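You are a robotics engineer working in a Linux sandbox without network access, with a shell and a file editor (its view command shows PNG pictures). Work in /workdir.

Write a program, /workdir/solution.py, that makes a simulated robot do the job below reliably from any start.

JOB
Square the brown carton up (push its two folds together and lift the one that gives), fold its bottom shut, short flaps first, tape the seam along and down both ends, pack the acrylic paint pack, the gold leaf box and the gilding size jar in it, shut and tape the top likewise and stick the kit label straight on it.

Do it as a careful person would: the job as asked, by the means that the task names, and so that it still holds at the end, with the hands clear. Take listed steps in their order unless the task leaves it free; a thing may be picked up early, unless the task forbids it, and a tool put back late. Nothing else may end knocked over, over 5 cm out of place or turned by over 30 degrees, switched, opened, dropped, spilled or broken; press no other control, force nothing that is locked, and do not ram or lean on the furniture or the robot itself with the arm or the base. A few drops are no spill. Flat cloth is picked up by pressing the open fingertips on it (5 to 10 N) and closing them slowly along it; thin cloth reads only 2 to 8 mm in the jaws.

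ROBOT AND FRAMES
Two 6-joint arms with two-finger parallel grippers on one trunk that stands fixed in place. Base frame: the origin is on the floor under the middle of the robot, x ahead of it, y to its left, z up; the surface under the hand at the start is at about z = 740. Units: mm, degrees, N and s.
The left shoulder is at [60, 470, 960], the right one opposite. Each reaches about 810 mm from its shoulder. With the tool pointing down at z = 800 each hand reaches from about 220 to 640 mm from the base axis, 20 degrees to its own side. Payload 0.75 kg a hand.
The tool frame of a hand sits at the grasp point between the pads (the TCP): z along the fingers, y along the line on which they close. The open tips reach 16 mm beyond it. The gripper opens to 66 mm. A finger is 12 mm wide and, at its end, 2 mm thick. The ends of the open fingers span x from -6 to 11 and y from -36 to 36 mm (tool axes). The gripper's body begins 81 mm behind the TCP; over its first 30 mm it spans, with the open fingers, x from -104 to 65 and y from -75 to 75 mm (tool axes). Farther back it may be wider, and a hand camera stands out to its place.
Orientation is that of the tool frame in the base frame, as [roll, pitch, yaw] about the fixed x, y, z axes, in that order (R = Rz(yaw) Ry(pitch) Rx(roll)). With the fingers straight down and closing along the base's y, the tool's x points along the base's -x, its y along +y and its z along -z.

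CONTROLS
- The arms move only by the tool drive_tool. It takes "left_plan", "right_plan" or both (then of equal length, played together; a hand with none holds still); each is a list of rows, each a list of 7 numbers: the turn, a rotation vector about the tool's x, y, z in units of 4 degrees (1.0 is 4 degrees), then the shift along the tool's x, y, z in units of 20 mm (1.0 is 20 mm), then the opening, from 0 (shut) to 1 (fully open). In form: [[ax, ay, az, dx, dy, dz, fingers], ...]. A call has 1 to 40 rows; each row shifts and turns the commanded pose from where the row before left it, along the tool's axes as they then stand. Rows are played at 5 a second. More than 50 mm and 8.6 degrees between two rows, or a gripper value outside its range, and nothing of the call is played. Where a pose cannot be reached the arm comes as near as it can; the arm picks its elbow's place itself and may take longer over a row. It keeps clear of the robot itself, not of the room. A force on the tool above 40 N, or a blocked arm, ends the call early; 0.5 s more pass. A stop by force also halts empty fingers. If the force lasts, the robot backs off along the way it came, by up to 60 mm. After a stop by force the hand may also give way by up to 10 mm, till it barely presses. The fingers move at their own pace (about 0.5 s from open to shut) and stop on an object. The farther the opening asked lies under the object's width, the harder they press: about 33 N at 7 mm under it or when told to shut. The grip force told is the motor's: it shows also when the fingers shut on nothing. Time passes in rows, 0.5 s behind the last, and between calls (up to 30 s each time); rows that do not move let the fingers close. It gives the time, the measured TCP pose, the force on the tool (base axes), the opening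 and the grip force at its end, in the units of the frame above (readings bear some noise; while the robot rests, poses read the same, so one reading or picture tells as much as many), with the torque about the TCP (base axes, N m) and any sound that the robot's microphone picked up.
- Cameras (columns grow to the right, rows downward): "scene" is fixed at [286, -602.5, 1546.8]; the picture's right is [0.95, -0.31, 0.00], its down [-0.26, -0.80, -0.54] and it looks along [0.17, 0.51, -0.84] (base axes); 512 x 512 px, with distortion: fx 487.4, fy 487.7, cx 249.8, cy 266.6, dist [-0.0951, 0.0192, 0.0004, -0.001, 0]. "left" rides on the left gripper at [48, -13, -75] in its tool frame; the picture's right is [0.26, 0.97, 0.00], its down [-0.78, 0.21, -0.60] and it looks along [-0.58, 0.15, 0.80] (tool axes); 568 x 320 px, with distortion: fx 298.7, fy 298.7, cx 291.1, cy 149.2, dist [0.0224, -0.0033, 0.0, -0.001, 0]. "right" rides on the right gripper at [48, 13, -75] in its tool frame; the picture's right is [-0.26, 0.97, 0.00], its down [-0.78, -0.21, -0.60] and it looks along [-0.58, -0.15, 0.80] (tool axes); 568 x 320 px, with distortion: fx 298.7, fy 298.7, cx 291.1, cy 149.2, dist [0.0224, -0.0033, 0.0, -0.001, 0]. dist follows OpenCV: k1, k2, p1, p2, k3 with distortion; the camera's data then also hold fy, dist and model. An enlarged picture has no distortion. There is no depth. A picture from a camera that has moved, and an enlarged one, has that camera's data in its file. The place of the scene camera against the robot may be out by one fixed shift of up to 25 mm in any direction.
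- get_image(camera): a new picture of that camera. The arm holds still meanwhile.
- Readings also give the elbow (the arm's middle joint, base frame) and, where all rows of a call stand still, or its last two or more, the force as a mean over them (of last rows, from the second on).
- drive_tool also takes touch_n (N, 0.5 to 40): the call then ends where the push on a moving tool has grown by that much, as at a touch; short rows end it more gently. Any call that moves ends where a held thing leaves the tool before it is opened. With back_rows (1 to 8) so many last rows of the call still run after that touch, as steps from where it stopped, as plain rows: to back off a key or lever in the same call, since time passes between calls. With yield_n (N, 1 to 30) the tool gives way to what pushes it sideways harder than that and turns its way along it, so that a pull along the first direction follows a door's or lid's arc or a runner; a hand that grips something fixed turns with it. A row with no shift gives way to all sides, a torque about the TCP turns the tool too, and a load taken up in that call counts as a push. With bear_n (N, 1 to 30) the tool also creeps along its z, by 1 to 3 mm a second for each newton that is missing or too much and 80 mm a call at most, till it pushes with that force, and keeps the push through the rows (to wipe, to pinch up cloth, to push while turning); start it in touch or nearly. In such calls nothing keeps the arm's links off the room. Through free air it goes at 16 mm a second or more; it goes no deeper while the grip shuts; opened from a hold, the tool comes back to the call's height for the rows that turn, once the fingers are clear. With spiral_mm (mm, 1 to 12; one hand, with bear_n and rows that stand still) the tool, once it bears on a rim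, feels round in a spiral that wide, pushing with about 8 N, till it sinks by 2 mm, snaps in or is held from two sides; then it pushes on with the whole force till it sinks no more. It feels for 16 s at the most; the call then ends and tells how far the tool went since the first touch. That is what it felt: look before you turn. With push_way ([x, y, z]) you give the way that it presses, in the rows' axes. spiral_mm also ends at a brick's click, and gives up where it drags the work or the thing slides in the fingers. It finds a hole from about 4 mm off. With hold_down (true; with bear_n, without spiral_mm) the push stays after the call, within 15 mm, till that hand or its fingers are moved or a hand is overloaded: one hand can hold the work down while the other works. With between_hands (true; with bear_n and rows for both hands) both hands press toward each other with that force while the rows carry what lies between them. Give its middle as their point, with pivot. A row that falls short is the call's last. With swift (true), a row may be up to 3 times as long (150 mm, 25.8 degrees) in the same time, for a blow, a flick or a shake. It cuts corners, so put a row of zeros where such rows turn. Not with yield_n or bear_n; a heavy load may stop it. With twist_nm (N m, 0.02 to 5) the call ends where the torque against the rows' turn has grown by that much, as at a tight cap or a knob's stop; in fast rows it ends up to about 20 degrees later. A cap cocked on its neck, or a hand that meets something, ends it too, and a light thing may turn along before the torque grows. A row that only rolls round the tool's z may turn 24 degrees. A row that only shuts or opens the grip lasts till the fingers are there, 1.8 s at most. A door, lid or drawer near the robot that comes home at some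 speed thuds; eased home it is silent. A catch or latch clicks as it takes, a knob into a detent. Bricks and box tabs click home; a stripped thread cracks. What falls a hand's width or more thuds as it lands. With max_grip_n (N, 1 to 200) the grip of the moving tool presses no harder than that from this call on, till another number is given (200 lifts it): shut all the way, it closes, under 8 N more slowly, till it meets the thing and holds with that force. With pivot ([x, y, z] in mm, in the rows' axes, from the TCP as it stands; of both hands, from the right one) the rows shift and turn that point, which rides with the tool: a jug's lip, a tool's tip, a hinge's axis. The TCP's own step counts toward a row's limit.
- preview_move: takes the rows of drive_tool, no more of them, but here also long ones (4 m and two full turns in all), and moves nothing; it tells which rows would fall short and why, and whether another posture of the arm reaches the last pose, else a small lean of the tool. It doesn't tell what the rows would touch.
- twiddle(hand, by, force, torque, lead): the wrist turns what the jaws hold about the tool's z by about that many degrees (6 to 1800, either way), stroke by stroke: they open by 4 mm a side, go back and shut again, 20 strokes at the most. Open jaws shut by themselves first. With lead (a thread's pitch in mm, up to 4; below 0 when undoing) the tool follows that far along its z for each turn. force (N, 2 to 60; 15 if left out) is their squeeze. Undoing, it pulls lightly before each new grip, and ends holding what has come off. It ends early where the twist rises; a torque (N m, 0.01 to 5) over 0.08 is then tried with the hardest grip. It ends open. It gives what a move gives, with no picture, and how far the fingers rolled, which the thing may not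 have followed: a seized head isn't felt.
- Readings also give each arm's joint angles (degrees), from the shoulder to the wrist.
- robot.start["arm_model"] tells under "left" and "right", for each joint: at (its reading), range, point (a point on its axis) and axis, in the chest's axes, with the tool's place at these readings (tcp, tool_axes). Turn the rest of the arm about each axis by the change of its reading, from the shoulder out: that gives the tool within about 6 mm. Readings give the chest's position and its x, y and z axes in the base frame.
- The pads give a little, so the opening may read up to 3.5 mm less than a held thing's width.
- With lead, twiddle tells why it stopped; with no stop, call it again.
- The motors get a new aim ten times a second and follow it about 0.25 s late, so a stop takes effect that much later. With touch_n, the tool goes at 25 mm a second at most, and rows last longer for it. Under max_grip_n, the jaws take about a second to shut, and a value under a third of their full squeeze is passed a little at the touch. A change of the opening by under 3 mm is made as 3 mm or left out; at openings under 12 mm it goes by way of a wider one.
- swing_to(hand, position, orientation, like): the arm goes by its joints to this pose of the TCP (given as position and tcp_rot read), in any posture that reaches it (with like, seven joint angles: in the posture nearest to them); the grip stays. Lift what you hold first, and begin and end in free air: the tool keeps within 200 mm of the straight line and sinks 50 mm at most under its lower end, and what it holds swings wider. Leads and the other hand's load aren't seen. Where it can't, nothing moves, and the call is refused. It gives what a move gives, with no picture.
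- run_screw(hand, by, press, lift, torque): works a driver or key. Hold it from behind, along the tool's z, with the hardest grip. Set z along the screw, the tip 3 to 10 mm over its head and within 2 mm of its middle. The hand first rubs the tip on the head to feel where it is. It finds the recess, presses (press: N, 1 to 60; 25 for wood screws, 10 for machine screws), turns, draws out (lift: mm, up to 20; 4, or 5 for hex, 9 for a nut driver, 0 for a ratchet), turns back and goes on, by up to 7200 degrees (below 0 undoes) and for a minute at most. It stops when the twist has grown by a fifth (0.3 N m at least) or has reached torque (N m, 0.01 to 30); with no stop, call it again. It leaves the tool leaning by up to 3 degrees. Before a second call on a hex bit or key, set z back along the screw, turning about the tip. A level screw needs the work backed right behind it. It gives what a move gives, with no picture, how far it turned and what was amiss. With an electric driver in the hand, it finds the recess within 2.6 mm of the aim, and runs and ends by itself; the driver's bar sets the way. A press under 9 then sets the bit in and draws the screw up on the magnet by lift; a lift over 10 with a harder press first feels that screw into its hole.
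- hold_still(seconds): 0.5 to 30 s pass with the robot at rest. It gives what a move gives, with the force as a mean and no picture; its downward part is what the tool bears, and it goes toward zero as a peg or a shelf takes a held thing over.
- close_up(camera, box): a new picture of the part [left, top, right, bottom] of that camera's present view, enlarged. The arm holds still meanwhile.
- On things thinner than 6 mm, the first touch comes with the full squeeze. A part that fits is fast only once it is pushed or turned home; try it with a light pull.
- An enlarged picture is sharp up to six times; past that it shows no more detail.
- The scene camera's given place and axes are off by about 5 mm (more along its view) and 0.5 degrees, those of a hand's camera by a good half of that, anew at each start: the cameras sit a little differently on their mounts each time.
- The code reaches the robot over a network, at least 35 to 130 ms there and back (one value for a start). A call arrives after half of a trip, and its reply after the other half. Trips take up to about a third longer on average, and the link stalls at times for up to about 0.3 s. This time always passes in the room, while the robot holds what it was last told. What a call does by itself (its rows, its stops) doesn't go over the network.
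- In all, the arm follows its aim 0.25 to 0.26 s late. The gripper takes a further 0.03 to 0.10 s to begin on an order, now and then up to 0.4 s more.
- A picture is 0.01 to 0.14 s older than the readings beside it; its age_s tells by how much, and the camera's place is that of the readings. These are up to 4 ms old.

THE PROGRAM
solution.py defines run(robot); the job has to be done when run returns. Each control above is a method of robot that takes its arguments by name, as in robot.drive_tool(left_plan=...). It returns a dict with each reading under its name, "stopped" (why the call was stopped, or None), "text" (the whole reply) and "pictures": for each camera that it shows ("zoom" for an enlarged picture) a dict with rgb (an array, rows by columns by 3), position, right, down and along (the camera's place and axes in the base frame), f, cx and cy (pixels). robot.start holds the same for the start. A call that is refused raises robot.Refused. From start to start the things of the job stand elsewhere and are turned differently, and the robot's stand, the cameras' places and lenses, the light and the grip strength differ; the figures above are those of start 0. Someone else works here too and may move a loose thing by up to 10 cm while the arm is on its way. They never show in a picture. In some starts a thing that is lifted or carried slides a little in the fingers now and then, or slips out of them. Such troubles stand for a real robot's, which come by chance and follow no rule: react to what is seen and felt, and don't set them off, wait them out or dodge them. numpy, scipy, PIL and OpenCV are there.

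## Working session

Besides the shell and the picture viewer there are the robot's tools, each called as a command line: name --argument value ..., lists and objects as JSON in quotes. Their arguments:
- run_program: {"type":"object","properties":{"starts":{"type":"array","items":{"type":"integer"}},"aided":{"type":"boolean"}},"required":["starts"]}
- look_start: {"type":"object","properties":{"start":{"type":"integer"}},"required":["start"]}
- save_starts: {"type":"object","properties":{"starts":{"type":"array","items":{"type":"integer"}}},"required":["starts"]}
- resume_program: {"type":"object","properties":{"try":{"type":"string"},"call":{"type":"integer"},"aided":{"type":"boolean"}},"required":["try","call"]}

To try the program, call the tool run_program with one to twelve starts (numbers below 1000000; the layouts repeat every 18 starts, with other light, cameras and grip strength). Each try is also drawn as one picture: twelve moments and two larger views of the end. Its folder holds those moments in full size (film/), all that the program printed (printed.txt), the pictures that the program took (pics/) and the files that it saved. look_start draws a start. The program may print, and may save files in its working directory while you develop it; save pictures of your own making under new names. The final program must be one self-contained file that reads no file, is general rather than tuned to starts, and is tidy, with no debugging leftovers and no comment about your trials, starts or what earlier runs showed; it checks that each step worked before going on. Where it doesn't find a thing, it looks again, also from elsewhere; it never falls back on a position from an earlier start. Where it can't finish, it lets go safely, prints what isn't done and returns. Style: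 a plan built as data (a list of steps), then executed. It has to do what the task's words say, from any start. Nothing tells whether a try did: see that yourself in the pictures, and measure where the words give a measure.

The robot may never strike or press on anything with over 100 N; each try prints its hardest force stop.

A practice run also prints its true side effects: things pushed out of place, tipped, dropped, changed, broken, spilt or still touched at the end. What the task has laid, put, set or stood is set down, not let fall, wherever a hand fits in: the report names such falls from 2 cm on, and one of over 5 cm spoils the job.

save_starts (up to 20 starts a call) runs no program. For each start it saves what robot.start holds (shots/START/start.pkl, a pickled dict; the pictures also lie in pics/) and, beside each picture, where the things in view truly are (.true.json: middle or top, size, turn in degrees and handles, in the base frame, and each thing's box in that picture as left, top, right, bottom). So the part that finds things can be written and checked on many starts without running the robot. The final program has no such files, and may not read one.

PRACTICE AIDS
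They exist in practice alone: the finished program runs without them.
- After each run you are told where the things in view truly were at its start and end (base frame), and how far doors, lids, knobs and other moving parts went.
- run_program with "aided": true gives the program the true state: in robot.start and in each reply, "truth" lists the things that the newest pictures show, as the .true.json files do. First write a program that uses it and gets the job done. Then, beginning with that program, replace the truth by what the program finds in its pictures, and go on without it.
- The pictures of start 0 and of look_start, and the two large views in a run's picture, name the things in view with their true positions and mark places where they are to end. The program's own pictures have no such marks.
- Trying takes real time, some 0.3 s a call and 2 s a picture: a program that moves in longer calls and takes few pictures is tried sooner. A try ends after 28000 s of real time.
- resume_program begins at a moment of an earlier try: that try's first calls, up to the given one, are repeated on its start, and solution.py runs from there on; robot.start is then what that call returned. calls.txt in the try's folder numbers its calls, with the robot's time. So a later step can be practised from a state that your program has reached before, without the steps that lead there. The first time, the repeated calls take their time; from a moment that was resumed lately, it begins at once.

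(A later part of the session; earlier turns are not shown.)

```bash
cd /workdir; sed -n 420,860p src/s5_steps.py
```

```text
    relocate(job, lift_move, [turned.moved_to(*p) for p in places(job.scene)], work, "turn the carton")


def standing_move(job, carton):
    return tip_move(job, carton, packing_places(job.scene)[:6])


# ---------------------------------------------------------------------------- squaring up

OVERBEND = 132.0
PRISING = ((82, 29), (88, 34), (76, 39))    # the finger's slope and its squeeze, try by try
GAPING = 15.0       # angle between the walls from which the jaws fit round the raised fold
# Angles between the walls as the carton is opened, each with its share of the squeeze.
OPENING = {"squeeze": ((FLAT, .15), (FLAT, .5), (FLAT, 1)),
           "lift": ((5, 1), (10, 1), (18, .75), (30, .48)),
           "open": ((42, .27), (54, .15), (66, .11), (66, .11)),
           "ease": ((54, .08), (42, .04), (30, 0), (22, 0))}
STRADDLE = 30.0     # how far from the fold a fingertip presses on the top wall


def backing_legs(carton, stages, roll):
    """A fingertip on the table backs the left fold, with a push for each angle between the walls."""
    base = carton.base

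    def key(angle=carton.shear, push=0, press=5, off=0, up=0, **how):
        dip = 54 - max(0, angle - 40) * .17
        return Key(base @ shift(0, LENGTH / 2 + 1 + off, 1.5 + up) @ aim(-80, dip, roll), 0,
                   -push * base[:3, 1] - press * Z, **how)

    last = list(stages.values())[-1][-1][0]
    return {"near": [key(press=0, off=20, up=60), key(press=0, off=16, up=13)],
            "down": [key(press=0, off=6, rows=4), key(off=6, rows=2)],
            "touch": [key(rows=4)],
            **{name: [key(*stage, rows=2) for stage in own] for name, own in stages.items()},
            "leave": [key(last, press=0, off=off, up=up, rows=2) for off, up in ((8, 0), (20, 40), (20, 90))]
            if last < 45 else
            [key(last, press=0), key(last, press=0, off=60, up=60), key(40, press=0, off=130, up=170)]}


def prising_legs(carton, stages, dip, roll):
    """A fingertip feels for the table and lifts the right fold. The finger stands so steeply that its
    back meets the upper layer of card and cannot ride over it."""
    base = carton.base

    def key(angle=carton.shear, push=0, press=0, off=0, up=0, **how):
        low = np.interp(angle, (11, 30), (-2.2, 2))
        spot = shift(0, -LENGTH / 2 - 2 - off - WIDTH * cos(angle), low + WIDTH * sin(angle) + up)
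        return Key(base @ spot @ aim(80, np.interp(angle, (11, 45), (dip, 54)), roll), 0,
                   push * base[:3, 1] - press * Z, **how)

    last = stages["ease"][-1][0]
    return {"near": [key(FLAT, off=20, up=60), key(FLAT, off=20, up=12)],
            "down": [key(FLAT, off=18, up=-3, rows=4), key(FLAT, press=3, off=18, up=-3, rows=2)],
            "touch": [key(off=-1, rows=8)],
            **{name: [key(*stage, rows=3) for stage in own] for name, own in stages.items()},
            "leave": [key(last, off=16, rows=3), key(last, off=30, up=40), key(last, off=30, up=90)]}


def straddling_legs(carton, rise, dip, roll):
    """The open jaws straddle the raised fold, push it upright and press it over."""
    base = carton.base

    def key(angle, push=0, press=0, wider=0, out=0, rows=3):
        slope = np.interp(angle, (70, OVERBEND), (dip, max(dip, 64)))
        wedge = max(angle, slope)
        width = min(JAWS, (STRADDLE * sin(wedge) + CARD * (1 + cos(wedge))) / cos(wedge - slope))
        spot = shift(0, STRADDLE - LENGTH / 2 - WIDTH * cos(angle) - width / 2 * sin(slope),
                     2 * CARD + WIDTH * sin(angle) - width / 2 * cos(slope))
        return Key(base @ spot @ aim(82, slope, roll) @ back(out), min(1, (width + wider) / JAWS),
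                   push * base[:3, 1] - press * Z, rows=rows)

    first = carton.shear
    return {"near": [key(first, wider=20, out=out, rows=1) for out in (70, 40)],
            "down": [key(first, wider=20), key(first, wider=20, rows=1)],
            "touch": [key(first)],
            "lift": [key(angle, push, 2) for angle, push in rise],
            "hold": [key(88, 3, 22)],
            "bend": [key(angle, 0, press) for angle, press in ((100, 20), (110, 15), (120, 9), (OVERBEND, 4))],
            "leave": [key(angle, rows=2) for angle in range(124, 85, -9)]
            + [key(88, wider=12, out=15), key(88, wider=12, out=70)]}


def shearing_move(job, carton, widest, stages, ways):
    """The left hand backs the carton while the right one shears it in the best of the ways."""
    room = work_room(job.scene)
    cartons = tuple(Carton.lying(carton.base, angle) for angle in np.linspace(carton.shear, widest, 6))
    move = Move((), cartons).heeding(room)
    if move.spare <= 0:
        return move
    backs = (backing_legs(carton, stages, roll) for roll in (80, -100))
    return move._replace(tracks=(best_track(job.left, backs, room), best_track(job.right, ways, room)))


def opening_move(job, carton):
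    dip, squeeze = PRISING[job.retries % len(PRISING)]
    stages = {name: [(max(angle, carton.shear), share * squeeze) for angle, share in own]
              for name, own in OPENING.items()}
    return shearing_move(job, carton, 66, stages, (prising_legs(carton, stages, dip, roll) for roll in (-80, 100)))


def square_move(job, carton):
    rise = [(angle, 3) for angle in np.linspace(carton.shear, 88, 7)[1:]]
    return shearing_move(job, carton, OVERBEND, {"lift": rise},
                         (straddling_legs(carton, rise, dip, roll) for dip in (54, 64) for roll in (-90, 90)))


def erecting_move(job, carton):
    """All that it still takes to open the carton, square it and stand it up, to rate the place."""
    move = opening_move(job, carton) if carton.shear < GAPING else Move(())
    if move.spare > 0:
        squaring = square_move(job, Carton.lying(carton.base, max(carton.shear, 22)))
        move = Move(move.tracks + squaring.tracks, squaring.cartons, squaring.limit)
    if move.spare > 0:
        stood = tip_move(job, Carton.lying(carton.base, 90), sealing_places(job.scene)[:2])
        move = move._replace(limit=min(move.limit, stood.spare))
    return move


def lay_carton_ready(job):
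    """Both hands slide the flat carton into place. Till both can get at it, one of them fetches it."""
    scene, nearest = job.scene, max(335, job.scene.near_edge + 75)

    def misplacement(base):
        x, y, _ = origin(base)
        return math.hypot(x - 385, y + 125, 4 * heading(base)) + 5 * max(0, nearest - x)

    for count in range(3):
        if count >= job.retries - 1 and drag_move(job, scene.carton, scene.carton).spare > FAIR:
            break
        carry(job, job.reach(scene.carton, lambda: fetch_move(job, scene.carton, misplacement), "fetch the carton"))
        job.eyes.find(scene.carton)
    bases = [shift(nearest + x, y, TABLE) @ rot_z(turn) for x, y, turn in
             itertools.product((0, 20, 40, 60), range(-260, -19, 10), range(-24, 25, 12))]
    relocate(job, drag_move, [Carton.lying(base, FLAT) for base in sorted(bases, key=misplacement)],
             erecting_move, "square the carton")


def open_carton(job):
    """Push the two folds together and lift the right one, which gives."""
    carton, rig = job.scene.carton, job.rig

    def span():
        return np.linalg.norm(origin(job.left.pose) - origin(job.right.pose))

    if carton.shear >= GAPING:
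        return
    left, right = job.reach(carton, lambda: opening_move(job, carton), "open the carton").tracks
    job.play("down", left, right)
    right = right.shifted(-job.right.miss * Z)
    job.play("touch", left, right)
    across = carton.base[:3, 1]
    left, right = (track.shifted(-(track.arm.miss @ across) * across) for track in (left, right))
    job.play("squeeze", left, right)
    require(all(arm.miss @ unit(arm.push) > -10 for arm in rig.arms), "a finger has slipped off its fold")
    flat = span()
    job.play("lift", left, right)
    if span() > flat - 6:
        for name in ("lift", "squeeze"):
            rig.play(left[name].reversed(), right[name].reversed())
        raise Trouble("the fold does not give")
    job.play("open", left, right)
    job.scene.carton = Carton.lying(carton.base, 25)
    rig.wait(2)
    job.play("ease", left, right)
    job.play("leave", left, right)


def square_carton(job):
    """The walls spring back, so they are bent well past square."""
    carton = job.scene.carton
    left, right = job.reach(carton, lambda: square_move(job, carton), "square the carton").tracks
    for name in ("down", "touch", "lift"):
        job.play(name, left, right)
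    job.scene.carton = Carton.lying(carton.base, 90)
    job.play("hold", right)
    job.play("leave", left)
    job.play("bend", right)
    job.rig.wait(8)
    job.play("leave", right)


# ---------------------------------------------------------------------------- flaps

SHORT_REST, SPREAD, SPREAD_REST = 76.0, -70.0, -32.0        # angles of the flaps
HARDEST = 200       # squeeze


def short_flap_move(job, carton):
    """Each hand pushes its short flap in and well past flat, so that it stays nearly flat."""
    way = ((15, 60, 0), (30, 60, 1), (45, 60, 2), (60, 58, 2), (75, 55, 3),
           (90, 52, 3), (105, 48, 4), (120, 44, 4), (130, 42, 5))

    def legs(end, dip):
        first = min(carton.flaps[0, LEFT if end > 0 else RIGHT], SPREAD_REST * carton.stands_on_bottom)

        def key(angle, radius, force=0, out=0, up=0, rows=1):
            flap = carton.pose @ shift(end * LENGTH / 2, 15, SHORT_HINGE) @ rot_y(-end * angle)
            done = np.clip((angle - 30) / 80, 0, 1)
            pose = carton.pose @ rot_x(-5 * done) @ aim(90 + 90 * end, dip + (64 - dip) * done, 90 * end)
            pose[:3, 3] = place(flap, (end * (5.5 + out), 0, radius)) + up * Z
            return Key(pose, 0, -end * force * flap[:3, 0], rows=rows)

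        return {"near": [key(first, 60, out=25 - first, up=40), key(first, 60, out=22)],
                "fold": [key(*point, rows=3) for point in ((first, 60), (first / 2, 60), *way)],
                "leave": [key(angle, radius, out=3, rows=2) for angle, radius, _ in way[:3:-1]]
                + [key(45, 60, out=70)]}

    room = work_room(job.scene)
    return Move(tuple(best_track(arm, (legs(arm.side, dip) for dip in (40, 50, 58)), room)
                      for arm in job.rig.arms))


def fold_short_flaps(job):
    carton = job.scene.carton
    move = job.reach(carton, lambda: short_flap_move(job, carton), "fold the short flaps")
    job.play("fold", *move.tracks)
    job.scene.carton = carton.with_flaps((LEFT, RIGHT), SHORT_REST)
    job.rig.wait(20)
    job.play("leave", *move.tracks)


def top_of(carton):
    return carton.pose @ shift(z=LONG_HINGE)


# How steeply a hand takes a flap, and which way up. A steep hand on the near flap would bar the far one.
FLAP_STYLES = list(itertools.product((28, 45, 60), (180, 0)))
NEAR_STYLES = list(itertools.product((28, 20, 33), (0, 180)))


def flap_grip(pose, side, angle, pitch, roll):
    """The hand on a long flap's side edge: on the near flap from the left (side 1) or on the far
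    one from the right (side -1)."""
    return (pose @ shift(0, side * WIDTH / 2, LONG_HINGE) @ rot_x(side * angle)
            @ shift(side * 84, side * CARD / 2, 52) @ aim(90 + 90 * side, pitch, roll))


def long_flap_legs(carton, side, last, pitch, roll, from_above):
    first = carton.flaps[0, NEAR if side > 0 else FAR]

    def key(angle, grip, out=0, up=0, **how):
        return Key(shift(z=up) @ flap_grip(carton.pose, side, angle, pitch, roll) @ back(out), grip, **how)

    return {"near": [key(first, .5, *((0, off - 5) if from_above else (off, 0))) for off in (55, 40)],
            "in": [key(first, .5, pace=10)],
            "shut": [key(first, 0), key(first, 0, rows=5)],
            "fold": [key(angle, 0) for angle in np.linspace(first, last, 18)[1:]],
            "leave": [key(last, .22, rows=3), key(last, .22, 55)]}


def closing_move(job, carton):
    """Tracks to hold the short flaps, fold the near and the far flap and cover both."""
    top, room = top_of(carton), work_room(job.scene)

    def holding(up, press=0, dip=90, **how):
        return Key(top @ shift(0, -25, up) @ aim(-90, dip), 1, -press * Z, **how)

    def covering(across, up, press=0, grip=1, rows=4):
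        """Pressing draws the fingertips back, which would tip the carton."""
        return Key(top @ shift(62 - press / 3.5, across, up) @ aim(168, 48), grip, -press * Z, rows=rows)

    above = holding(100, dip=72)
    hold = {"near": [above, holding(35)], "press": [holding(-9, 2, pace=8)],
            "leave": [holding(35, pace=15), above]}
    cover = {"near": [covering(10, 100), covering(10, 75, rows=1)],
             "catch": [covering(10, 52), covering(10, 38, 1), covering(8, 27, 2, .94)],
             "press": [covering(6, 12, 5, .84), covering(3, 6, 14, .76), covering(0, 9, 32, .76, 5)]}
    near, far = (first_fair(Track(arm, long_flap_legs(carton, arm.side, last, *style, from_above), room)
                            for style in styles for from_above in (False, True))
                 for arm, last, styles in ((job.left, 76, NEAR_STYLES), (job.right, 66, FLAP_STYLES)))
    return Move((Track(job.right, hold, room), near, far, Track(job.left, cover, room)))


def check_pinch(*arms):
    require(all(1 < arm.width < 6 for arm in arms), "the jaws have missed a flap")


def fold_long_flaps(job):
    """The left hand stays on the flaps, which would spring open without it."""
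    scene = job.scene

    def fold(track, wall, angle):
        job.play("in", track)
        job.play("shut", track, max_grip_n=HARDEST)
        check_pinch(track.arm)
        job.play("fold", track)
        scene.carton = scene.carton.with_flaps([wall], angle)

    def plan():
        """Long flaps that lean in already keep the short ones down."""
        tracks = closing_move(job, scene.carton).tracks
        return Move(tracks[1:] if scene.carton.flaps[0, [NEAR, FAR]].max() > 25 else tracks)

    def anew(index):
        """Folding shifts the carton, so each further track is planned after a glance."""
        job.eyes.update(scene.carton)
        track = feasible(closing_move(job, scene.carton).tracks[index], "fold the long flaps", AT_A_PINCH)
        job.approach(track)
        return track

    *holds, near, _, _ = job.reach(scene.carton, plan, "fold the long flaps").tracks
    job.holds_flaps = True
    for hold in holds:
        job.play("press", hold)
    fold(near, NEAR, 76)
    scene.carton = scene.carton.with_flaps((LEFT, RIGHT), 88)
    for hold in holds:
        job.play("leave", hold)
    far = anew(2)
    fold(far, FAR, 66)
    job.play("leave", near)
    scene.carton = scene.carton.with_flaps([NEAR], SPRUNG)
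    cover = anew(3)
    job.play("catch", cover)
    job.play("leave", far)
    job.play("press", cover)
    scene.carton = scene.carton.with_flaps(range(4), 90)


def cover_flaps(job):
    """Set the left hand on flaps that are shut."""
    cover = feasible(closing_move(job, job.scene.carton).tracks[-1], "hold the flaps down")
    job.approach(cover)
    job.play("catch", cover)
    job.play("press", cover)


def spread_move(job, carton, walls):
    """The hands push two opposite flaps outward from within, one against the other."""
    angles = np.linspace(0, SPREAD, 8)

    def legs(side, wall, dip, roll):
        def key(angle, force=0, off=0, up=0, **how):
            flap = carton.with_flaps([wall], angle).boxes()[3 * wall + 1].pose
            pose = carton.pose @ aim(90 + 90 * side, dip, roll)
            pose[:3, 3] = place(flap, (0, CARD / 2 + 6 + off, 15)) + up * Z
            return Key(pose, 0, -force * flap[:3, 1], **how)

        clear = 14 + FLAP * sin(max(0, carton.flaps[0, wall]))
        return {"near": [key(0, off=clear, up=70), key(0, off=clear)],
                "spread": [key(angle, min(7, -angle / 7), rows=3) for angle in angles],
                "leave": [key(angle, off=3, rows=2) for angle in angles[:2:-1]]
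                + [key(angles[3], off=12, up=70)]}

    room = work_room(job.scene)
    styles = ((62, 0), (62, 180)) if NEAR in walls else ((78, 90), (78, -90))
    return Move(tuple(best_track(arm, (legs(arm.side, wall, *style) for style in styles), room)
                      for arm, wall in zip(job.rig.arms, walls)),
                tuple(carton.with_flaps(walls, angle) for angle in angles[::2])).heeding(room)


def spread_flaps(job, walls):
    carton = job.scene.carton
    move = job.reach(carton, lambda: spread_move(job, carton, walls), "spread the flaps")
    job.play("spread", *move.tracks)
    job.scene.carton = carton.with_flaps(walls, SPREAD_REST)
    job.rig.wait(5)
    job.play("leave", *move.tracks)


# ---------------------------------------------------------------------------- taping

# Angles between fingers and handle: for taping, and once the gun has sagged against the palm.
GUN_DIPS, SAGGED_DIP = (45.0, 50.0, 55.0), 33.0
TAB = 36.0      # how far down each end the roller goes


def gun_grip(dip):
    """The hand in the gun's frame. The pads' middle is on the handle's axis, or else the gun
    would swivel whenever it yields in the jaws."""
    return shift(-40, -18, 0) @ aim(0, dip, 180) @ shift(z=PADS)


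def gun_grasp(arm, dip):
    sagged, gun = invert(gun_grip(SAGGED_DIP)), invert(gun_grip(dip))
    load = Load(np.vstack([place_balls(each, GUN_BALLS) for each in (sagged, gun)]),
                GUN_WEIGHT, place(gun, (5, -10, 0)), place(gun, ROLLER))
    return Grasp(arm, gun_grip(dip), 21.8, .55, HARDEST, load)


def stroke_legs(carton, dip, bite):
    """The gun's nose is laid against the near wall, which undoes any sag. The roller then goes up
    the right end, along the seam and down the left end, and the gun tips forward to cut the tape.

    The gun yields in the jaws, so the roller is aimed `bite` deep into the ends; at the left end,
    the yielding takes it lower and nearer than it is aimed.
    """
    top, corner = top_of(carton) @ shift(z=CARD / 2), LENGTH / 2 + CARD
    side, grip, sag = corner + ROLLER_RADIUS, gun_grip(dip), 3.2 * (dip - SAGGED_DIP)

    def key(along, up, slant, push=0, press=0, across=0, aside=0, **how):
        gun = top @ shift(along, across, up) @ rot_y(-slant) @ rot_x(-90) @ shift(*-ROLLER)
        return Key(gun @ grip, 0, top[:3, :3] @ (push, -aside, -press), **how)

    def seating(off, up=-20, along=-80, **how):
        return key(along, up, -85, across=WIDTH / 2 + CARD + GUN_HEIGHT + ROLLER[2] + off, **how)

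    def left_end(slant, push=5, away=-bite):
        blade = (rot_y(-slant) @ rot_x(-90))[0, :3] @ (BLADE - ROLLER)
        up = np.interp(slant, (-155, -120), (18, 10)) - TAB
        return key(corner + max(ROLLER_RADIUS, -blade) + away, up, slant, -push, across=-6, pace=3)

    rising = bite + 5 - side
    return {
        "near": [seating(sag + 20, 30), seating(sag + 12)],
        "seat": [seating(0, aside=1, pace=6), seating(0, aside=1, rows=3)],
        "round": [seating(20), seating(20, along=-side - 35), key(-side - 35, -30, -85, across=40),
                  key(-side - 20, -TAB, -85)],
        "start": [key(-side, -TAB, -85, pace=6), key(rising, -TAB, -85, 8, rows=6),
                  key(rising, -6, -90, 8, pace=4)]
        + [key(along - corner, up, -90, push, press, rows=2) for along, up, push, press in (
            (0, 8, 3, 0), (1, 18, 2, 0), (3, 28, 1, 0), (16, 26, 0, 0), (25, 15, 0, 8))],
        "roll": [key(-50, ROLLER_RADIUS, -89, 1, 8, pace=6), key(0, ROLLER_RADIUS, -94, 0, 8, pace=8)],
        "finish": [key(30, ROLLER_RADIUS, -95, 2, 8, pace=8)]
        + [key(*point, pace=4) for point in (
            (corner - 4, ROLLER_RADIUS, -130, 2, 5), (corner + 8, 11, -136, 2, 4), (side + 6, 2, -142, 1, 2),
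            (side + 4, -6, -146, 0, 2), (side - bite, -10, -155, -5, 2, -6))]
        + [left_end(slant) for slant in range(-155, -117, 3)],
        "leave": [left_end(-118, 0, 40)._replace(pace=8), key(side + 45, 20, -115)]}


def stroke_move(job, carton):
    scene = job.scene

    def option(dip):
        grasp = gun_grasp(job.right, dip)
        load = replace(grasp.load, balls=place_balls(invert(grasp.pose), GUN_BALLS))
        return Move((Track(job.right, stroke_legs(carton, dip, 7 + 3 * (job.retries % 2)),
                           scene.room(scene.carton, scene.gun, *scene.items), load=load),), grasp=grasp), dip

    return best_of(map(option, GUN_DIPS), lambda pair: min(2 * pair[0].spare, AMPLE))


def steadying_track(job, carton):
    """The left hand holds the carton down, off to the side where the gun will pass."""
    def legs(toward, dip):
        def key(up, press=0, **how):
            return Key(top_of(carton) @ shift(60, -58, up) @ aim(toward, dip), 0, -press * Z, **how)

        return {"near": [key(40), key(30)], "press": [key(9), key(9, 26, rows=5)],
                "leave": [key(9, rows=3), key(40)]}
```

```bash
cd /workdir; sed -n 860,1190p src/s5_steps.py
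```

```text
                "leave": [key(9, rows=3), key(40)]}

    return first_fair(Track(job.left, legs(*style), work_room(job.scene))
                      for style in ((122, 37), (130, 37), (138, 39), (140, 46)))


def sealing_move(job, carton):
    """All that it still takes to shut and tape the carton where it stands, to rate the place."""
    *folding, cover = closing_move(job, carton).tracks
    tracks, shut = (cover,), carton
    if carton.flaps[0].min() < 70:
        tracks += (*folding, *short_flap_move(job, carton).tracks)
        shut = carton.at(shift(5, 15) @ carton.pose @ rot_z(-5))
    if Move(tracks).spare > 0:
        tracks += (steadying_track(job, shut), *stroke_move(job, shut)[0].tracks)
    return Move(tracks, (carton,)).heeding(work_room(job.scene))


def tape_shows(job):
    """Whether tape shows along the seam and down both ends; each hand looks from its own end."""
    top, end = top_of(job.scene.carton), LENGTH / 2 + CARD
    stations = [*itertools.product((end, -end), (-12, -30)), *((x, CARD / 2) for x in range(-90, 91, 36))]
    points = place(top, [(x, y + dy, z) for x, z in stations for y in (0, -52, 52)
                         for dy in (-5, 0, 5)]).reshape(-1, 3, 3, 3)
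    (along, up), found = np.transpose(stations), np.zeros(len(stations), bool)
    for arm in job.rig.arms:
        own = arm.side * along > 0
        for picture in job.eyes.inspect(arm, place(top, (arm.side * end, 0, -15)), top[:3, :3] @ (arm.side, 0, .7)):
            warmth = picture.warmth(points).mean(-1)
            found |= (own | (up > 0)) & (warmth[:, 0] > np.fmax(warmth[:, 1], warmth[:, 2]) + .12)
            if found[own].all():
                break
    return found.all()


def take_gun(job, most):
    """Pick up the gun with at most that angle between fingers and handle."""
    gun = job.scene.gun

    def option(dip):
        grasp = gun_grasp(job.right, dip)
        handle = shift(*origin(grasp.pose))
        askew = (gun.pose @ handle @ rot_z(turn) @ invert(handle) for turn in (0, 6, -6, 12, -12))
        return Move((pick_track(grasp, askew, job.scene.room(gun), 100),), grasp=grasp)

    move = job.reach(gun, lambda: best_of(map(option, (most, 44, 41))), "take the tape gun", hands=1)
    job.pick_up(gun, move.grasp, move.tracks[0])


def tape_seam(job):
    scene, arm = job.scene, job.right
    if job.left.is_free:
        cover_flaps(job)
        job.eyes.update(scene.carton)
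    move, dip = stroke_move(job, scene.carton)
    stroke, grip = feasible(move, "tape the seam").tracks[0], move.grasp.pose
    planned_for = scene.carton.pose

    def corrected(end):
        """The stroke, moved by as much as the gun has slid in the jaws and that end of the carton has
        shifted. A small slide is hard to measure and counts for less."""
        job.check_hold()
        job.eyes.update(scene.carton)
        roller = place(job.eyes.in_hand(scene.gun, arm, grip).thing.pose, ROLLER)
        slide = roller - place(arm.pose @ invert(grip), ROLLER)
        require(np.linalg.norm(slide) < 40, "the tape gun sits askew in the jaws")
        spot, trust = end * LENGTH / 2 * X, np.clip(np.linalg.norm(slide) / 20, .5, 1)
        return stroke.shifted(place(scene.carton.pose, spot) - place(planned_for, spot) - trust * slide)

    take_gun(job, dip)
    job.approach(stroke)
    job.check_hold()
    job.play("seat", stroke)
    job.play("round", stroke)
    job.rig.settle(arm)
    start = corrected(-1)
    job.play("start", start)
    job.play("roll", start)
    if np.linalg.norm(arm.miss) > 20:
        job.rig.play(start["roll"].reversed())
        raise Trouble("the tape gun has caught on a flap")
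    job.holds_flaps = False
    job.draw_back(job.left)
    steady = feasible(steadying_track(job, scene.carton), "hold the carton", AT_A_PINCH)
    job.approach(steady)
    job.play("press", steady)
    finish = corrected(1)
    job.play("finish", finish)
    job.play("leave", finish)
    job.put_back()
    job.play("leave", steady)


def return_gun(job):
    """A gun that has slipped out of the hand is taken back to its place."""
    if job.scene.gun.name in job.homes:
        take_gun(job, GUN_DIPS[-1])
        job.put_back()


def tow_to_sealing(job):
    """While spread flaps bar the carton's ends, it is drawn along by its long flaps."""
    carton, mover = job.scene.carton, lift_move
    if carton.flaps[0, [LEFT, RIGHT]].min() < -12:
        carton, mover = carton.with_flaps((NEAR, FAR), -8), tow_move
    relocate(job, mover, [carton.moved_to(*p) for p in sealing_places(job.scene)], sealing_move,
             "shut and tape the carton")


# ---------------------------------------------------------------------------- the items

ITEM_GRIP, ITEM_BITE = 10.0, 14.0       # squeeze, and how far the fingertips reach down the sides
SNUG = 6.0      # how much nearer to other things than a hand an item may come


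def item_grasps(arm, item, turns=(0,), tilts=(0, 14, -14, 26, -26)):
    """Ways to hold the item with the jaws across its width."""
    points = item.box(np.eye(4)).dots(28)
    room_along = (item.size[0] - item.size[1]) / 3
    for tilt, turn, along in itertools.product(tilts, turns, sorted({0, room_along, -room_along}, key=abs)):
        grip = shift(along, 0, item.size[2] - ITEM_BITE) @ aim(turn, 90 - tilt)
        held = place(invert(grip), points)
        yield Grasp(arm, grip, item.size[1] - 1, 1.0, ITEM_GRIP, Load(as_balls(held, -SNUG), 1.0, held.mean(0)))


def item_pick(item, grasp, room):
    """The best way to the item. A round one may be taken from any side; any one may be taken a
    little askew, as it rocks into line with the jaws."""
    turns, held = (0, 180) if item.turns else range(0, 360, 30), shift(*origin(grasp.pose))
    poses = (item.pose @ rot_z(turn) @ held @ rot_x(lean) @ invert(held) for lean in (0, 8, -8) for turn in turns)
    return pick_track(grasp, poses, room)


def move_item(job, item, plan, what):
    """Pick the item up and set it down, as the two tracks of the plan have it; returns its pose."""
    move = job.reach(item, plan, what, hands=1)
    job.pick_up(item, move.grasp, move.tracks[0])
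    return job.set_down(move.tracks[1])


def free_poses(scene, item, moves):
    """Poses on the left of the table in which the item is easy to take and out of the moves' way."""
    obstacles = scene.room(item).boxes
    for y, x, turn in itertools.product(np.arange(scene.left_edge - 38, 100, -25),
                                        np.arange(scene.near_edge + 40, 580, 25), (0, 180, 90, 270)):
        pose = shift(x, y, TABLE) @ rot_z(turn)
        foot = as_balls(item.box(pose).dots(20))
        if (foot[:, 0].min() > scene.near_edge + 12 and foot[:, 1].max() < scene.left_edge - 10
                and gaps(foot, obstacles) > 30 and not any(move.touches(item.at(pose)) for move in moves)):
            yield pose


def aside_move(job, item, moves):
    def option(grasp):
        move = Move((item_pick(item, grasp, job.scene.room(item)),), grasp=grasp)
        if move.spare <= 0:
            return move
        put = best_of(put_track(grasp, pose, job.scene.room(item)) for pose in free_poses(job.scene, item, moves))
        return move._replace(tracks=move.tracks + (put,)) if put else move._replace(limit=0)

    return best_of(map(option, item_grasps(job.left, item, tilts=(0, 14, -14, 26, -26, 40, -40))), patience=3)


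def set_aside(job, items, moves):
    """Move one of the items to a free spot."""
    item = best_of(items, lambda each: aside_move(job, each, moves).spare)
    pose = move_item(job, item, lambda: aside_move(job, item, moves), f"set the {item.name} aside")
    item.pose = shift(*pose[:2, 3], TABLE) @ rot_z(heading(pose))
    job.eyes.find(item)


def slot_puts(job, carton, item, slots):
    """Grasps, and tracks that set the item down in one of the slots, leaning away from the end wall."""
    packed = job.scene.packed_boxes(carton)
    above_floor = [panel for i, panel in enumerate(carton.boxes()) if i % 3 < 2]
    room = Room(job.scene.boxes(carton, item) + above_floor + packed)
    slots = [slot for slot in slots if gaps(as_balls(item.box(carton.pose @ slot).dots(20)), packed) > 0]
    for lean, grasp, slot in itertools.product((9, 14), item_grasps(job.left, item, (0, 180)), slots):
        edge = math.copysign(item.size[1] / 2, slot[0, 3])
        leaning = slot @ shift(y=edge) @ rot_x(-math.copysign(lean, edge)) @ shift(y=-edge)
        yield grasp, put_track(grasp, carton.pose @ leaning, room, clear=140)


def stowing_move(job, carton, item):
    """The best way to take the item and set it into the carton."""
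    room = Room(job.scene.boxes(carton, item) + carton.boxes())

    def option(grasp, put):
        return Move((item_pick(item, grasp, room), put) if put.spare > 0 else (put,), grasp=grasp)

    return best_of(itertools.starmap(option, slot_puts(job, carton, item, item.slots)))


def packing_move(job, carton):
    """All that it takes to spread the flaps and reach every slot, to rate the place."""
    moves = [spread_move(job, carton, walls) for walls in ((NEAR, FAR), (LEFT, RIGHT))]
    spread = carton.with_flaps(range(4), SPREAD_REST)
    move = Move(sum((m.tracks for m in moves), ()), (carton.with_flaps(range(4), SPREAD),),
                min(m.limit for m in moves), cramps=lambda item: stowing_move(job, spread, item).spare < 1)
    for item in job.scene.loose_items():
        if move.spare > 0:
            put = best_of((track for _, track in slot_puts(job, spread, item, item.slots[-1:])), patience=0)
            move = move._replace(limit=min(move.limit, AMPLE if put.spare > 2 else put.spare - 1))
    return move


def pack_item(job, index):
    item, carton = job.scene.items[index], job.scene.carton
    if item.pose is None:
        job.eyes.discover([item])
        item.slot = None
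    job.eyes.rest(job.right, origin(carton.pose))
    if stowing_move(job, carton, item).spare <= 0:
        set_aside(job, [item], [])
    item.settle_in(carton, move_item(job, item, lambda: stowing_move(job, carton, item), f"pack the {item.name}"))


def item_shows(job, item):
    """Whether the item's top, and not the carton's floor, shows in its slot."""
    top = job.scene.carton.pose @ item.slot @ shift(z=item.size[2])
    shares = np.linspace(-.25, .25, 13)
    points = place(top, [(x, y, 0) for x in shares * item.size[0] for y in shares * item.size[1]])
    return any((picture.shares("card", points[None]) < .5).mean() > .08
               for picture in job.eyes.inspect(job.left, origin(top), Z))


# ---------------------------------------------------------------------------- the label

LABEL_BITE, LABEL_ACROSS = 14.0, 31.0


def peeling_legs(feeder, pinch):
    def key(ahead, up, grip=0, dip=22, **how):
        return Key(feeder @ shift(LABEL_EDGE + LABEL_BITE + ahead, 0, FEEDER_HEIGHT + up)
                   @ rot_y(dip) @ pinch, grip, **how)

    return {"near": [key(-60, 60, .45), key(-35, 8, .45)], "in": [key(0, 3, .45, pace=8)],
            "shut": [key(0, 5), key(0, 5, rows=5)],
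            "peel": [key(6, 16, dip=34, pace=4), key(18, 40, dip=45, pace=4),
                     key(36, 78, dip=45, pace=4), key(36, 130, dip=45, pace=8)]}


def laying_legs(spot, pinch):
    """The label's far end touches first; the hand then comes down in an arc about that end."""
    free = LABEL_LENGTH - LABEL_BITE - 2

    def key(angle, grip=0, out=0, up=0, **how):
        tip = shift(LABEL_LENGTH / 2 - free * cos(angle) - out, 0, free * sin(angle) + up)
        return Key(spot @ tip @ rot_y(28) @ pinch, grip, **how)

    return {"near": [key(41, up=50), key(41, up=18)],
            "lay": [key(41, pace=3)] + [key(angle, rows=2) for angle in range(35, 4, -5)],
            "leave": [key(5, .2, up=6, rows=4), key(5, .2, 22, 6, pace=3), key(5, .2, 60, 40)]}


def dabbing_legs(spot, dip):
    def dab(along):
        def key(up, press=0, **how):
            return Key(spot @ shift(along, 0, up) @ aim(180, dip), .6, -press * Z, **how)

        return [key(25), key(5, pace=8), key(5, 12, rows=4), key(5, rows=2), key(25), key(60)]

    first = dab(42)
    return {"near": [first[5], first[0]], "press": first[1:3],
            "dab": first[3:5] + [key for along in (14, -14, -42) for key in dab(along)[:5]]
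            + dab(-42)[5:]}


def label_spot(carton):
    return top_of(carton) @ shift(0, LABEL_ACROSS, CARD / 2) @ rot_z(180)


def label_move(job, carton):
    scene, spot = job.scene, label_spot(carton)
    room, by_feeder = work_room(scene), Room(scene.boxes(carton, scene.feeder) + carton.boxes())
    sheet = np.array([(x, y, 0) for x in (0, 50, 100) for y in (-38, 38)], float)
    dab = best_track(job.right, (dabbing_legs(spot, dip) for dip in (58, 50, 68)), room)

    def option(pinch):
        return Move((Track(job.left, peeling_legs(scene.feeder.pose, pinch), by_feeder),
                     Track(job.left, laying_legs(spot, pinch), room,
                           load=Load(as_balls(place(invert(pinch), sheet), 10))), dab), (carton,))

    return best_of(option(aim(skew, 0, roll)) for skew in (0, -15, 15, -30, -38, -45, -52, -60) for roll in (90, -90))


def make_room_for_label(job):
    scene = job.scene
    job.eyes.find(scene.feeder)
    if label_move(job, scene.carton).spare < 4:
        places = itertools.product((-170, -200, -130, -230), (0, -30, 30), (126, 115))
        relocate(job, lift_move, [scene.carton.moved_to(max(370, scene.near_edge + 100) + x, y, toward)
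                                  for y, x, toward in places], label_move, "get at the label")


def label_skew(job):
    """By how many degrees the label on the carton is turned; None if there is none."""
    label = Thing("kit label", [LABEL], pose=label_spot(job.scene.carton))
    for picture in job.eyes.inspect(job.left, origin(label.pose), Z):
        result = fit([picture], lambda values: label.varied(values).boxes(), label.spread,
                     (30, 20, 12, 7, 4, 3), BACKDROP)
        if result.sure:
            return result.values[2]


def stick_label(job):
    require(not job.retries or label_skew(job) is None, "the label is on, but askew")
    peel, lay, dab = job.reach(
        job.scene.feeder, lambda: label_move(job, job.scene.carton), "stick the label on", hands=1).tracks
    job.play("in", peel)
    job.play("shut", peel, max_grip_n=HARDEST)
    job.play("peel", peel)
    job.left.load = lay.load
    job.approach(lay)
    job.play("lay", lay)
    job.left.load = Load()
    job.approach(dab)
    job.play("press", dab)
    job.play("leave", lay)
    job.play("dab", dab)


def clear_hands(job):
    for arm in job.rig.arms:
        job.eyes.rest(arm, origin(job.scene.carton.pose))
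```

```bash
cd /workdir; cat src/s3_world.py; grep -n "def leeway" -A14 src/s2_arm.py; grep -n "^AMPLE\|^FAIR\|^AT_A\|^IN_THE" src/*.py; cat src/dry.py; cat /tmp/ld.py; cat /tmp/dall.sh
```

```text
# ---------------------------------------------------------------------------- the things

TABLE = 740.0
LENGTH, WIDTH, CARD, FLAP = 210.0, 150.0, 3.5, 76.0
LONG_HINGE, SHORT_HINGE = 50.5, 47.0            # from the carton's middle
LONG_FLAP, SHORT_FLAP = 204.0, 142.0
FAR, LEFT, NEAR, RIGHT = range(4)               # the walls of a carton that stands
FLAT, AJAR = 2.0, 7.0                           # angles between the walls of the carton
SPRUNG = 45.0                                   # to which a folded long flap springs back

ROBOT_BOXES = [box_between((-260, -640, 700), (195, 640, 835))] + [
    box_between((-20, y - 80, 835), (140, y + 80, 990)) for y in (-470, 470)]
# Till the table has been looked over: anything low in front, anything tall at the back.
UNSEEN = [box_between((200, -800, 0), (900, 600, 860)), box_between((620, -800, 0), (900, 600, 1100))]

# The label sticks out of the feeder toward its -x.
LABEL_LENGTH, LABEL_WIDTH, LABEL_EDGE, FEEDER_HEIGHT = 114.0, 76.0, -83.0, 75.0
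LABEL = Box(shift(), vec(LABEL_LENGTH / 2, LABEL_WIDTH / 2, .2), "white")
FEEDER = [LABEL.moved(shift(LABEL_EDGE + LABEL_LENGTH / 2, 0, FEEDER_HEIGHT)),
          box_between((-59, -60, 0), (59, 60, FEEDER_HEIGHT - .5))]

LEAFLET = [box_between((0, -210, 0), (2, 210, 297), "white").moved(rot_y(27.5)),
           box_between((10, -210, 0), (193, 210, 5))]

# The tape gun's frame: x from the handle to the roller, z along the roll's axle.
GUN_HEIGHT, GUN_WEIGHT = 29.0, 4.0
ROLL, ROLLER, BLADE = vec(36.5, 10, 0), vec(141, -50, 1), vec(129.5, -23.5, 1)
ROLLER_RADIUS = 12.5
GUN = [drum(ROLL, 36, 52, "red"), drum(ROLL, 52, 49, "orange"),
       box_between((-151, -27.5, -16), (-25, -8, 16), "red"), box_between((80, -63, -29), (154, -15, 29))]
GUN_BALLS = np.array(
    [(*(ROLL + 28 * vec(cos(a), sin(a), 0)), 31) for a in range(0, 360, 45)]
    + [(x, -18, 0, 20) for x in range(-138, -20, 28)]
    + [(x, y, z, 14) for x, y in ((141, -50), (122, -32), (100, -35)) for z in (-15, 15)], float)


@dataclass
class Thing:
    """A rigid thing. It has no pose till it is found, nor while it is held or packed."""
    name: str
    shape: list
    grain: float = 9.0          # steps in which to search for it
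    turns: float = 180.0        # how far from its usual heading it can look different
    height: float = 0.0         # of its frame over the table
    pose: np.ndarray = None
    slack = 0.0

    @property
    def spread(self):
        return vec(15, 15, 10 if self.turns else 0)

    def boxes(self):
        return [] if self.pose is None else [box.moved(self.pose) for box in self.shape]

    def at(self, pose):
        return replace(self, pose=pose)

    def varied(self, values):
        return self.at(shift(*values[:2]) @ self.pose @ rot_z(values[2]))

    def rivals(self):
        """Other shapes that the thing may have where it is."""
        return []

    def postures(self):
        """The ways in which it may rest on the table."""
        return [self if self.pose is not None else self.at(shift(z=TABLE + self.height))]


@dataclass
class Item(Thing):
    """A thing to pack; its frame is at the middle of its foot, x along its length."""
    across: float = 0.0         # how far from the carton's seam it goes, toward the near wall
    slot: np.ndarray = None     # its pose in the carton, once it is packed
    slack = 6.0                 # the jaws fit round it closely, so the fixed camera is trusted less

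    @classmethod
    def sized(cls, name, size, colour, across, is_round=False):
        box = Box(shift(z=size[2] / 2), vec(*size) / 2, colour, is_round)
        return cls(name, [box], turns=0 if is_round else 90, across=across)

    @property
    def size(self):
        return 2 * self.shape[0].half

    @property
    def slots(self):
        """Its poses in the left and the right half of the carton."""
        return [shift(along, self.across, CARD / 2 - SHORT_HINGE) @ rot_z(90) for along in (41, -41)]

    def settle_in(self, carton, pose):
        """Count the item as packed, in the slot that is nearest to that pose."""
        spot = origin(invert(carton.pose) @ pose)
        self.pose, self.slot = None, min(self.slots, key=lambda slot: np.linalg.norm(origin(slot) - spot))

    def box(self, pose=None):
        return self.shape[0].moved(self.pose if pose is None else pose)


@dataclass
class Carton:
    """The pose is at the carton's middle, x along the long walls and z along the folds.

    flaps[0] are the flaps at the +z end and flaps[1] the others, each angle counted inward from
    its wall's plane. Of a carton that stands, z points up and x to the left; of one that lies,
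    y points up.
    """
    pose: np.ndarray
    shear: float = 90.0
    flaps: np.ndarray = field(default_factory=lambda: np.zeros((2, 4)))
    name, grain, turns, slack = "carton", 14.0, 45.0, 0.0

    @classmethod
    def lying(cls, base, shear):
        """On a long wall whose middle is at `base` on the table, +z toward the base's -x."""
        across = vec(cos(shear), sin(shear), 0) * WIDTH / 2
        return cls(base @ shift(z=CARD) @ rot_z(-90) @ rot_x(90) @ shift(*across), shear)

    @property
    def base(self):
        return self.pose @ invert(Carton.lying(np.eye(4), self.shear).pose)

    @property
    def stands(self):
        return abs(self.pose[2, 2]) > .7

    @property
    def stands_on_bottom(self):
        return self.stands and self.flaps[1].min() > 60

    def is_under(self, point):
        return (np.abs(place(invert(self.pose), point)[:2]) < (LENGTH / 2, WIDTH / 2)).all()

    @property
    def spread(self):
        """How far a look may correct the place, the heading, the shear and each flap."""
        if self.shear < AJAR:
            return np.r_[15, 15, 8, np.zeros(9)]
        loose = (self.flaps < 60) * (vec(12, 1.5) if self.stands else vec(4, 4))[:, None]
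        return np.r_[15, 15, 8, 4, loose.ravel()]

    def at(self, pose):
        return replace(self, pose=pose)

    def varied(self, values):
        shear = self.shear + values[3]
        if self.stands:
            pose = shift(*values[:2]) @ self.pose @ rot_z(values[2])
        else:
            pose = Carton.lying(shift(*values[:2]) @ self.base @ rot_z(values[2]), shear).pose
        return Carton(pose, shear, self.flaps + values[4:].reshape(2, 4))

    def rivals(self):
        if not self.stands:
            return [Carton.lying(self.base, shear) for shear in (FLAT, *range(12, 125, 13))
                    if abs(shear - self.shear) > 6 and self.flaps.max() < 45]
        free = [[NEAR], [FAR], [NEAR, FAR]] + [[LEFT], [RIGHT]] * bool(self.flaps[0, [NEAR, FAR]].max() < 30)
        return [self.with_flaps(walls, angle) for walls in free for angle in (-30, 5, SPRUNG, 90)
                if np.abs(angle - self.flaps[0, walls]).min() > 20]

    def postures(self):
        """As it is believed to be, sheared otherwise, or as it was before its last quarter turn."""
        unturned = self.tipped(-90).moved_to(*origin(self.pose)[:2], heading(self.pose)).upright()
        return [self] + ([] if self.stands else self.rivals()[:8:2]) + [unturned] * bool(self.shear > 60)

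    def moved_to(self, x, y, toward):
        """The carton on the table at that place, its left end pointing toward that azimuth."""
        height = WIDTH / 2 + CARD
        if self.stands:
            height = LONG_HINGE + (CARD / 2 if self.upright().flaps[1].min() > 45 else FLAP)
        turned = rot_z(wrap(toward - heading(self.pose), 180))[:3, :3] @ self.pose[:3, :3]
        pose = shift(x, y, TABLE + height)
        pose[:3, :3] = turned
        return self.at(pose)

    def tipped(self, angle=90):
        """Turned so that what is uppermost goes away from the robot."""
        return self.at(self.pose @ rot_x(angle * np.sign(self.pose[1, 0])))

    def with_flaps(self, walls, angle):
        flaps = self.flaps.copy()
        flaps[0, list(walls)] = angle
        return replace(self, flaps=flaps)

    def sprung(self):
        return self.with_flaps((NEAR, FAR), np.minimum(self.flaps[0, [NEAR, FAR]], SPRUNG))

    def upright(self):
        """The same carton; if it stands, described with z upward and x to the left."""
        carton = self
        if not carton.stands:
            return carton
        if carton.pose[2, 2] < 0:
            carton = Carton(carton.pose @ rot_x(180), 180 - carton.shear,
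                            carton.flaps[::-1, [NEAR, LEFT, FAR, RIGHT]])
        if abs(wrap(heading(carton.pose) - 105)) > 90:
            carton = Carton(carton.pose @ rot_z(180), carton.shear, np.roll(carton.flaps, 2, 1))
        return carton

    def boxes(self):
        """For each wall: the wall, its flap at +z and its flap at -z."""
        along, across = X * LENGTH / 2, vec(cos(self.shear), sin(self.shear), 0) * WIDTH / 2
        sides = ((-across, 0), (along, self.shear), (across, 180), (-along, self.shear + 180))
        panels = []
        for wall, (middle, direction) in enumerate(sides):
            width, hinge, flap = ((WIDTH, SHORT_HINGE, SHORT_FLAP) if wall % 2
                                  else (LENGTH, LONG_HINGE, LONG_FLAP))
            plane = self.pose @ shift(*middle) @ rot_z(direction) @ shift(y=-CARD / 2)
            panels.append(Box(plane, vec(width / 2, CARD / 2, hinge), "card"))
            for end, angle in zip((1, -1), self.flaps[:, wall]):
                pose = plane @ shift(z=end * hinge) @ rot_x(-end * angle) @ shift(z=end * FLAP / 2)
                panels.append(Box(pose, vec(flap, CARD, FLAP) / 2, "card"))
        return panels


class Room:
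    """What the arms must keep off. Outside of routes, fingers and loads may reach the table.

    Loose boxes can be moved out of the way, so coming near them only leaves less to spare.
    """

    def __init__(self, boxes, loose=()):
        self.boxes, self.loose = ROBOT_BOXES + boxes, loose

    def loose_gaps(self, balls):
        return np.maximum(gaps(balls, self.loose), IN_THE_WAY) - 5

    def gaps(self, balls, strict=False):
        low = balls[..., FIRST_FOREARM_BALL:None if strict else FIRST_FINGER_BALL, :]
        balls = balls[..., FIRST_FOREARM_BALL:, :]
        return np.min([gaps(balls, self.boxes), self.loose_gaps(balls),
                       (low[..., 2] - low[..., 3]).min(-1) - TABLE], 0)


class Scene:
    """Where the things are believed to be."""

    def __init__(self):
        self.carton = None
        self.items = [Item.sized("acrylic paint pack", (110, 52, 28), "green", 0),
                      Item.sized("gold leaf box", (85, 50, 32), "glossy", 28),
                      Item.sized("gilding size jar", (48, 48, 41), "pale", -45, is_round=True)]
        self.gun = Thing("tape gun", GUN, turns=80, height=GUN_HEIGHT)
        self.feeder = Thing("label feeder", FEEDER, turns=60)
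        self.leaflet = Thing("leaflet", LEAFLET, grain=20, turns=20)
        self.unseen = UNSEEN
        self.near_edge, self.left_edge = 200.0, 500.0       # of the table

    @property
    def table(self):
        """As much of its top as is surely there."""
        return box_between((self.near_edge, self.left_edge - 1300, TABLE - 20),
                           (self.near_edge + 700, self.left_edge - 10, TABLE), "table")

    def things(self):
        return [thing for thing in (self.carton, self.gun, self.feeder, self.leaflet, *self.items)
                if thing is not None and thing.pose is not None]

    def loose_items(self):
        return [item for item in self.items if item.pose is not None]

    def packed_boxes(self, carton):
        return [item.box(carton.pose @ item.slot) for item in self.items if item.slot is not None]

    def boxes(self, *but):
        left_out = [thing.name for thing in but]
        return [box for thing in self.things() if thing.name not in left_out for box in thing.boxes()]

    def room(self, *but):
        return Room(self.unseen + self.boxes(*but))


271:def leeway(gap):
272-    """What a gap leaves to spare. The balls are roomy, so a slight overlap will do at a pinch."""
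273-    return max(gap - 3, (gap + 4) / 8) if gap > -4 else gap + 4
274-
275-
276-def best_of(options, spare=lambda option: option.spare, patience=20):
277-    """The first option with plenty to spare, else the one with most. Once a fair one is found, only
278-    so many more are tried."""
279-    best, most = None, -math.inf
280-    for option in options:
281-        value = spare(option)
282-        if best is None or value > most + min(.5, abs(most) / 10):
283-            best, most = option, value
284-        patience -= most > FAIR
285-        if most >= AMPLE - .5 or patience < 0:
src/s2_arm.py:187:FAIR, AMPLE = 4.5, 12.0     # degrees or mm to spare that count as fair, and as plenty
src/s2_arm.py:189:AT_A_PINCH = -2.0       # the least to spare for a move that has to follow on one already made
"""planning dry run: python dry.py layouts [-v]"""
import sys
for f in('s1_geom','s2_arm','s3_world','s4_1pic','s4_2eyes','s5_steps','s6_main','dev_common'): exec(compile(open(f'/workdir/src/{f}.py').read(),f,'exec'))
V='-v' in sys.argv; THR=12 if V else 5.5
class Fake:
    class Refused(Exception): pass
    def __init__(s,n): s.start=pickle.load(open(f'/workdir/shots/{n}/start.pkl','rb'))
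ROWS=[0]; NEAR_ARMS=[99,'']; STEP=['']
def drive(self,rows,**o):
    n=len(next(iter(rows.values()))); ROWS[0]+=n+3
    B=[a.balls(rows[a][:,:6],rows[a][:,6]) if a in rows else a.body()[None] for a in self.arms]
    g=ball_gaps(*B).min()
    if g<NEAR_ARMS[0]: NEAR_ARMS[:]=g,STEP[0]+'/'+LEG[0]
    if g<8: LOG.append(f'ARMS {STEP[0][:12]}/{LEG[0]} {g:.0f}')
    for a,r in rows.items():
        if np.abs(r[0,:6]-a.row[:6]).max()>36: print('   !! jump',STEP[0],a.name,a.row[:6],r[0,:6])
        a.row=r[-1].copy(); a.read=a.row[:6].copy(); a.width=max(a.row[6]*JAWS,0)
        if a.row[6]==0: a.width=3
tape_shows=item_shows=lambda *a:True; label_skew=lambda j:0
LEG=['']; _pl=Rig.play
def _play(s,*l,**o): LEG[0]=l[0].name+l[0].arm.name[0]; _pl(s,*l,**o); LEG[0]+='+'
Rig.play=_play
_req=require
def require(c,m):
    if 'slipped off' not in m and 'have missed the' not in m: _req(c,m)
Eyes.in_hand=lambda s,t,a,g:Sighting(t.at(a.pose@invert(g)),Fit(0,99,99,0))
def _sw(s,arm,j): arm.row=np.r_[j,arm.row[6],0,0,0]; arm.read=j.copy(); LOG.append('X'+arm.name[0]) if V else 0; LOG.append('LOADFLIP '+STEP[0]) if len(arm.load.balls) else 0; return True
Rig.swing=_sw
Grasp.holds=True; Rig.drive=drive; Rig.wait=lambda s,t:None
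for k in('find','confirm','update'): setattr(Eyes,k,lambda s,*a,**k:True)
_T=Track.__init__
def _init(s,arm,legs,room,*a,**k): s.room=room; _T(s,arm,legs,room,*a,**k)
Track.__init__=_init
def why(t):
    if t.rows is None: return t.arm.name[0]+':reach'
    Q=t.rows[:,:6]; js=joint_spare(Q)
    leg=lambda i:next(n for n,sp in t.spans.items() if i<sp[-1].stop)
    if js<=t.spare+.01:
        m=np.minimum(Q-JOINT_LOW-3,JOINT_HIGH-Q-3); m[:,2]=Q[:,2]-22; m[:,4]=np.minimum(m[:,4],np.abs(Q[:,4])-5); m[1:]=np.minimum(m[1:],35-np.abs(np.diff(Q,axis=0))); i,j=np.unravel_index(m.argmin(),m.shape)
        return f'{t.arm.name[0]}:q{j+1}={Q[i,j]:.0f}@{leg(i)}'
    B=t.balls(); i=t.room.gaps(B).argmin(); b=B[i,FIRST_FOREARM_BALL:]; D=np.array([x.distance(b[:,:3])-b[:,3] for x in t.room.boxes]); k,j=np.unravel_index(D.argmin(),D.shape)
    if D.min()-3>t.spare+.01: return f'{t.arm.name[0]}:table@{leg(i)}'
    return f'{t.arm.name[0]}:box{origin(t.room.boxes[k].pose).round().astype(int)}ball{j}@{leg(i)}'
_f=feasible; LOG=[]
def feasible(o,what,least=0):
    if o is not None and (V or o.spare<THR):
        m=f'{STEP[0][:11]}/{what[:6]}: {o.spare:.0f}'+''.join(' '+why(t) for t in getattr(o,'tracks',[o]) if t.spare<THR)+(f' lim {o.limit:.0f}' if getattr(o,'limit',99)<THR else '')
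        if m not in LOG and not (m.startswith('pack') and o.spare>2.5 and not V): LOG.append(m)
    return _f(o,what,least)
_sa=set_aside
def set_aside(job,items,moves): LOG.append('ASIDE@'+STEP[0][:9]); _sa(job,items,moves)
def make(n):
    job=Job(Fake(n)); Eyes.survey=lambda s:fill_scene(s.scene,n); return job
def dry(n,upto=99):
    job=make(n); t0=time.time(); ROWS[0]=0; NEAR_ARMS[:]=99,''; LOG.clear(); places=[]
    for st in PLAN[:upto]:
        STEP[0]=st.name; t=time.time()
        try: st.do(job); require(st.check(job),'check')
        except Trouble as e: print(n,'FAIL',st.name,e,LOG); return job
        c=job.scene.carton
        if 'ready' in st.name: places.append((*origin(c.base if c.shear<45 else c.pose)[:2].round().astype(int).tolist(),round(heading(c.pose))))
        if V: print(f'{st.name:30s} {time.time()-t:.1f}s',show(c),LOG); LOG.clear()
    print(n,f'ok {time.time()-t0:.0f}s sim {ROWS[0]/5:.0f}s arms {NEAR_ARMS[0]:.0f} ({NEAR_ARMS[1]})',places,LOG); return job
if __name__=='__main__' and len(sys.argv)>1:
    for n in (range(18) if sys.argv[1]=='all' else map(int,sys.argv[1].split(','))): dry(n)
import sys; ARGS=sys.argv[1:]; sys.argv=sys.argv[:1]
exec(open('/workdir/src/dry.py').read())
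np.set_printoptions(precision=1,suppress=True,linewidth=170)
def dec(v):
    if isinstance(v,tuple) and v and isinstance(v[0],str) and v[0]=='@': return globals()[v[1]](**{k:dec(x) for k,x in v[2].items() if v[1]=='Box' or k in globals()[v[1]].__dataclass_fields__})
    if isinstance(v,list): return [dec(x) for x in v]
    return v
def load(run,ck):
    d=f'/workdir/runs/{run}'; f=Fake(0); f.start=pickle.load(open(d+'/start.pkl','rb')); job=Job(f); S=pickle.load(open(f'{d}/ck{ck:02d}.pkl','rb'))
    for a in job.rig.arms:
        for k,v in S['arms'][a.name].items(): setattr(a,k,Load(**v) if k=='load' else v)
        a.read=a.read+a.offsets; a.offsets=a.offsets*0
    for k,v in S['scene'].items(): setattr(job.scene,k,dec(v))
    return job
cd /workdir/src; export OMP_NUM_THREADS=1 OPENBLAS_NUM_THREADS=1
(timeout ${T:-560} python -u dry.py ${1:-0,1,2,3,4,5,6,7,8} > /tmp/d1.txt 2>&1 &  timeout ${T:-560} python -u dry.py ${2:-9,10,11,12,13,14,15,16,17} > /tmp/d2.txt 2>&1; wait); cat /tmp/d1.txt /tmp/d2.txt
```

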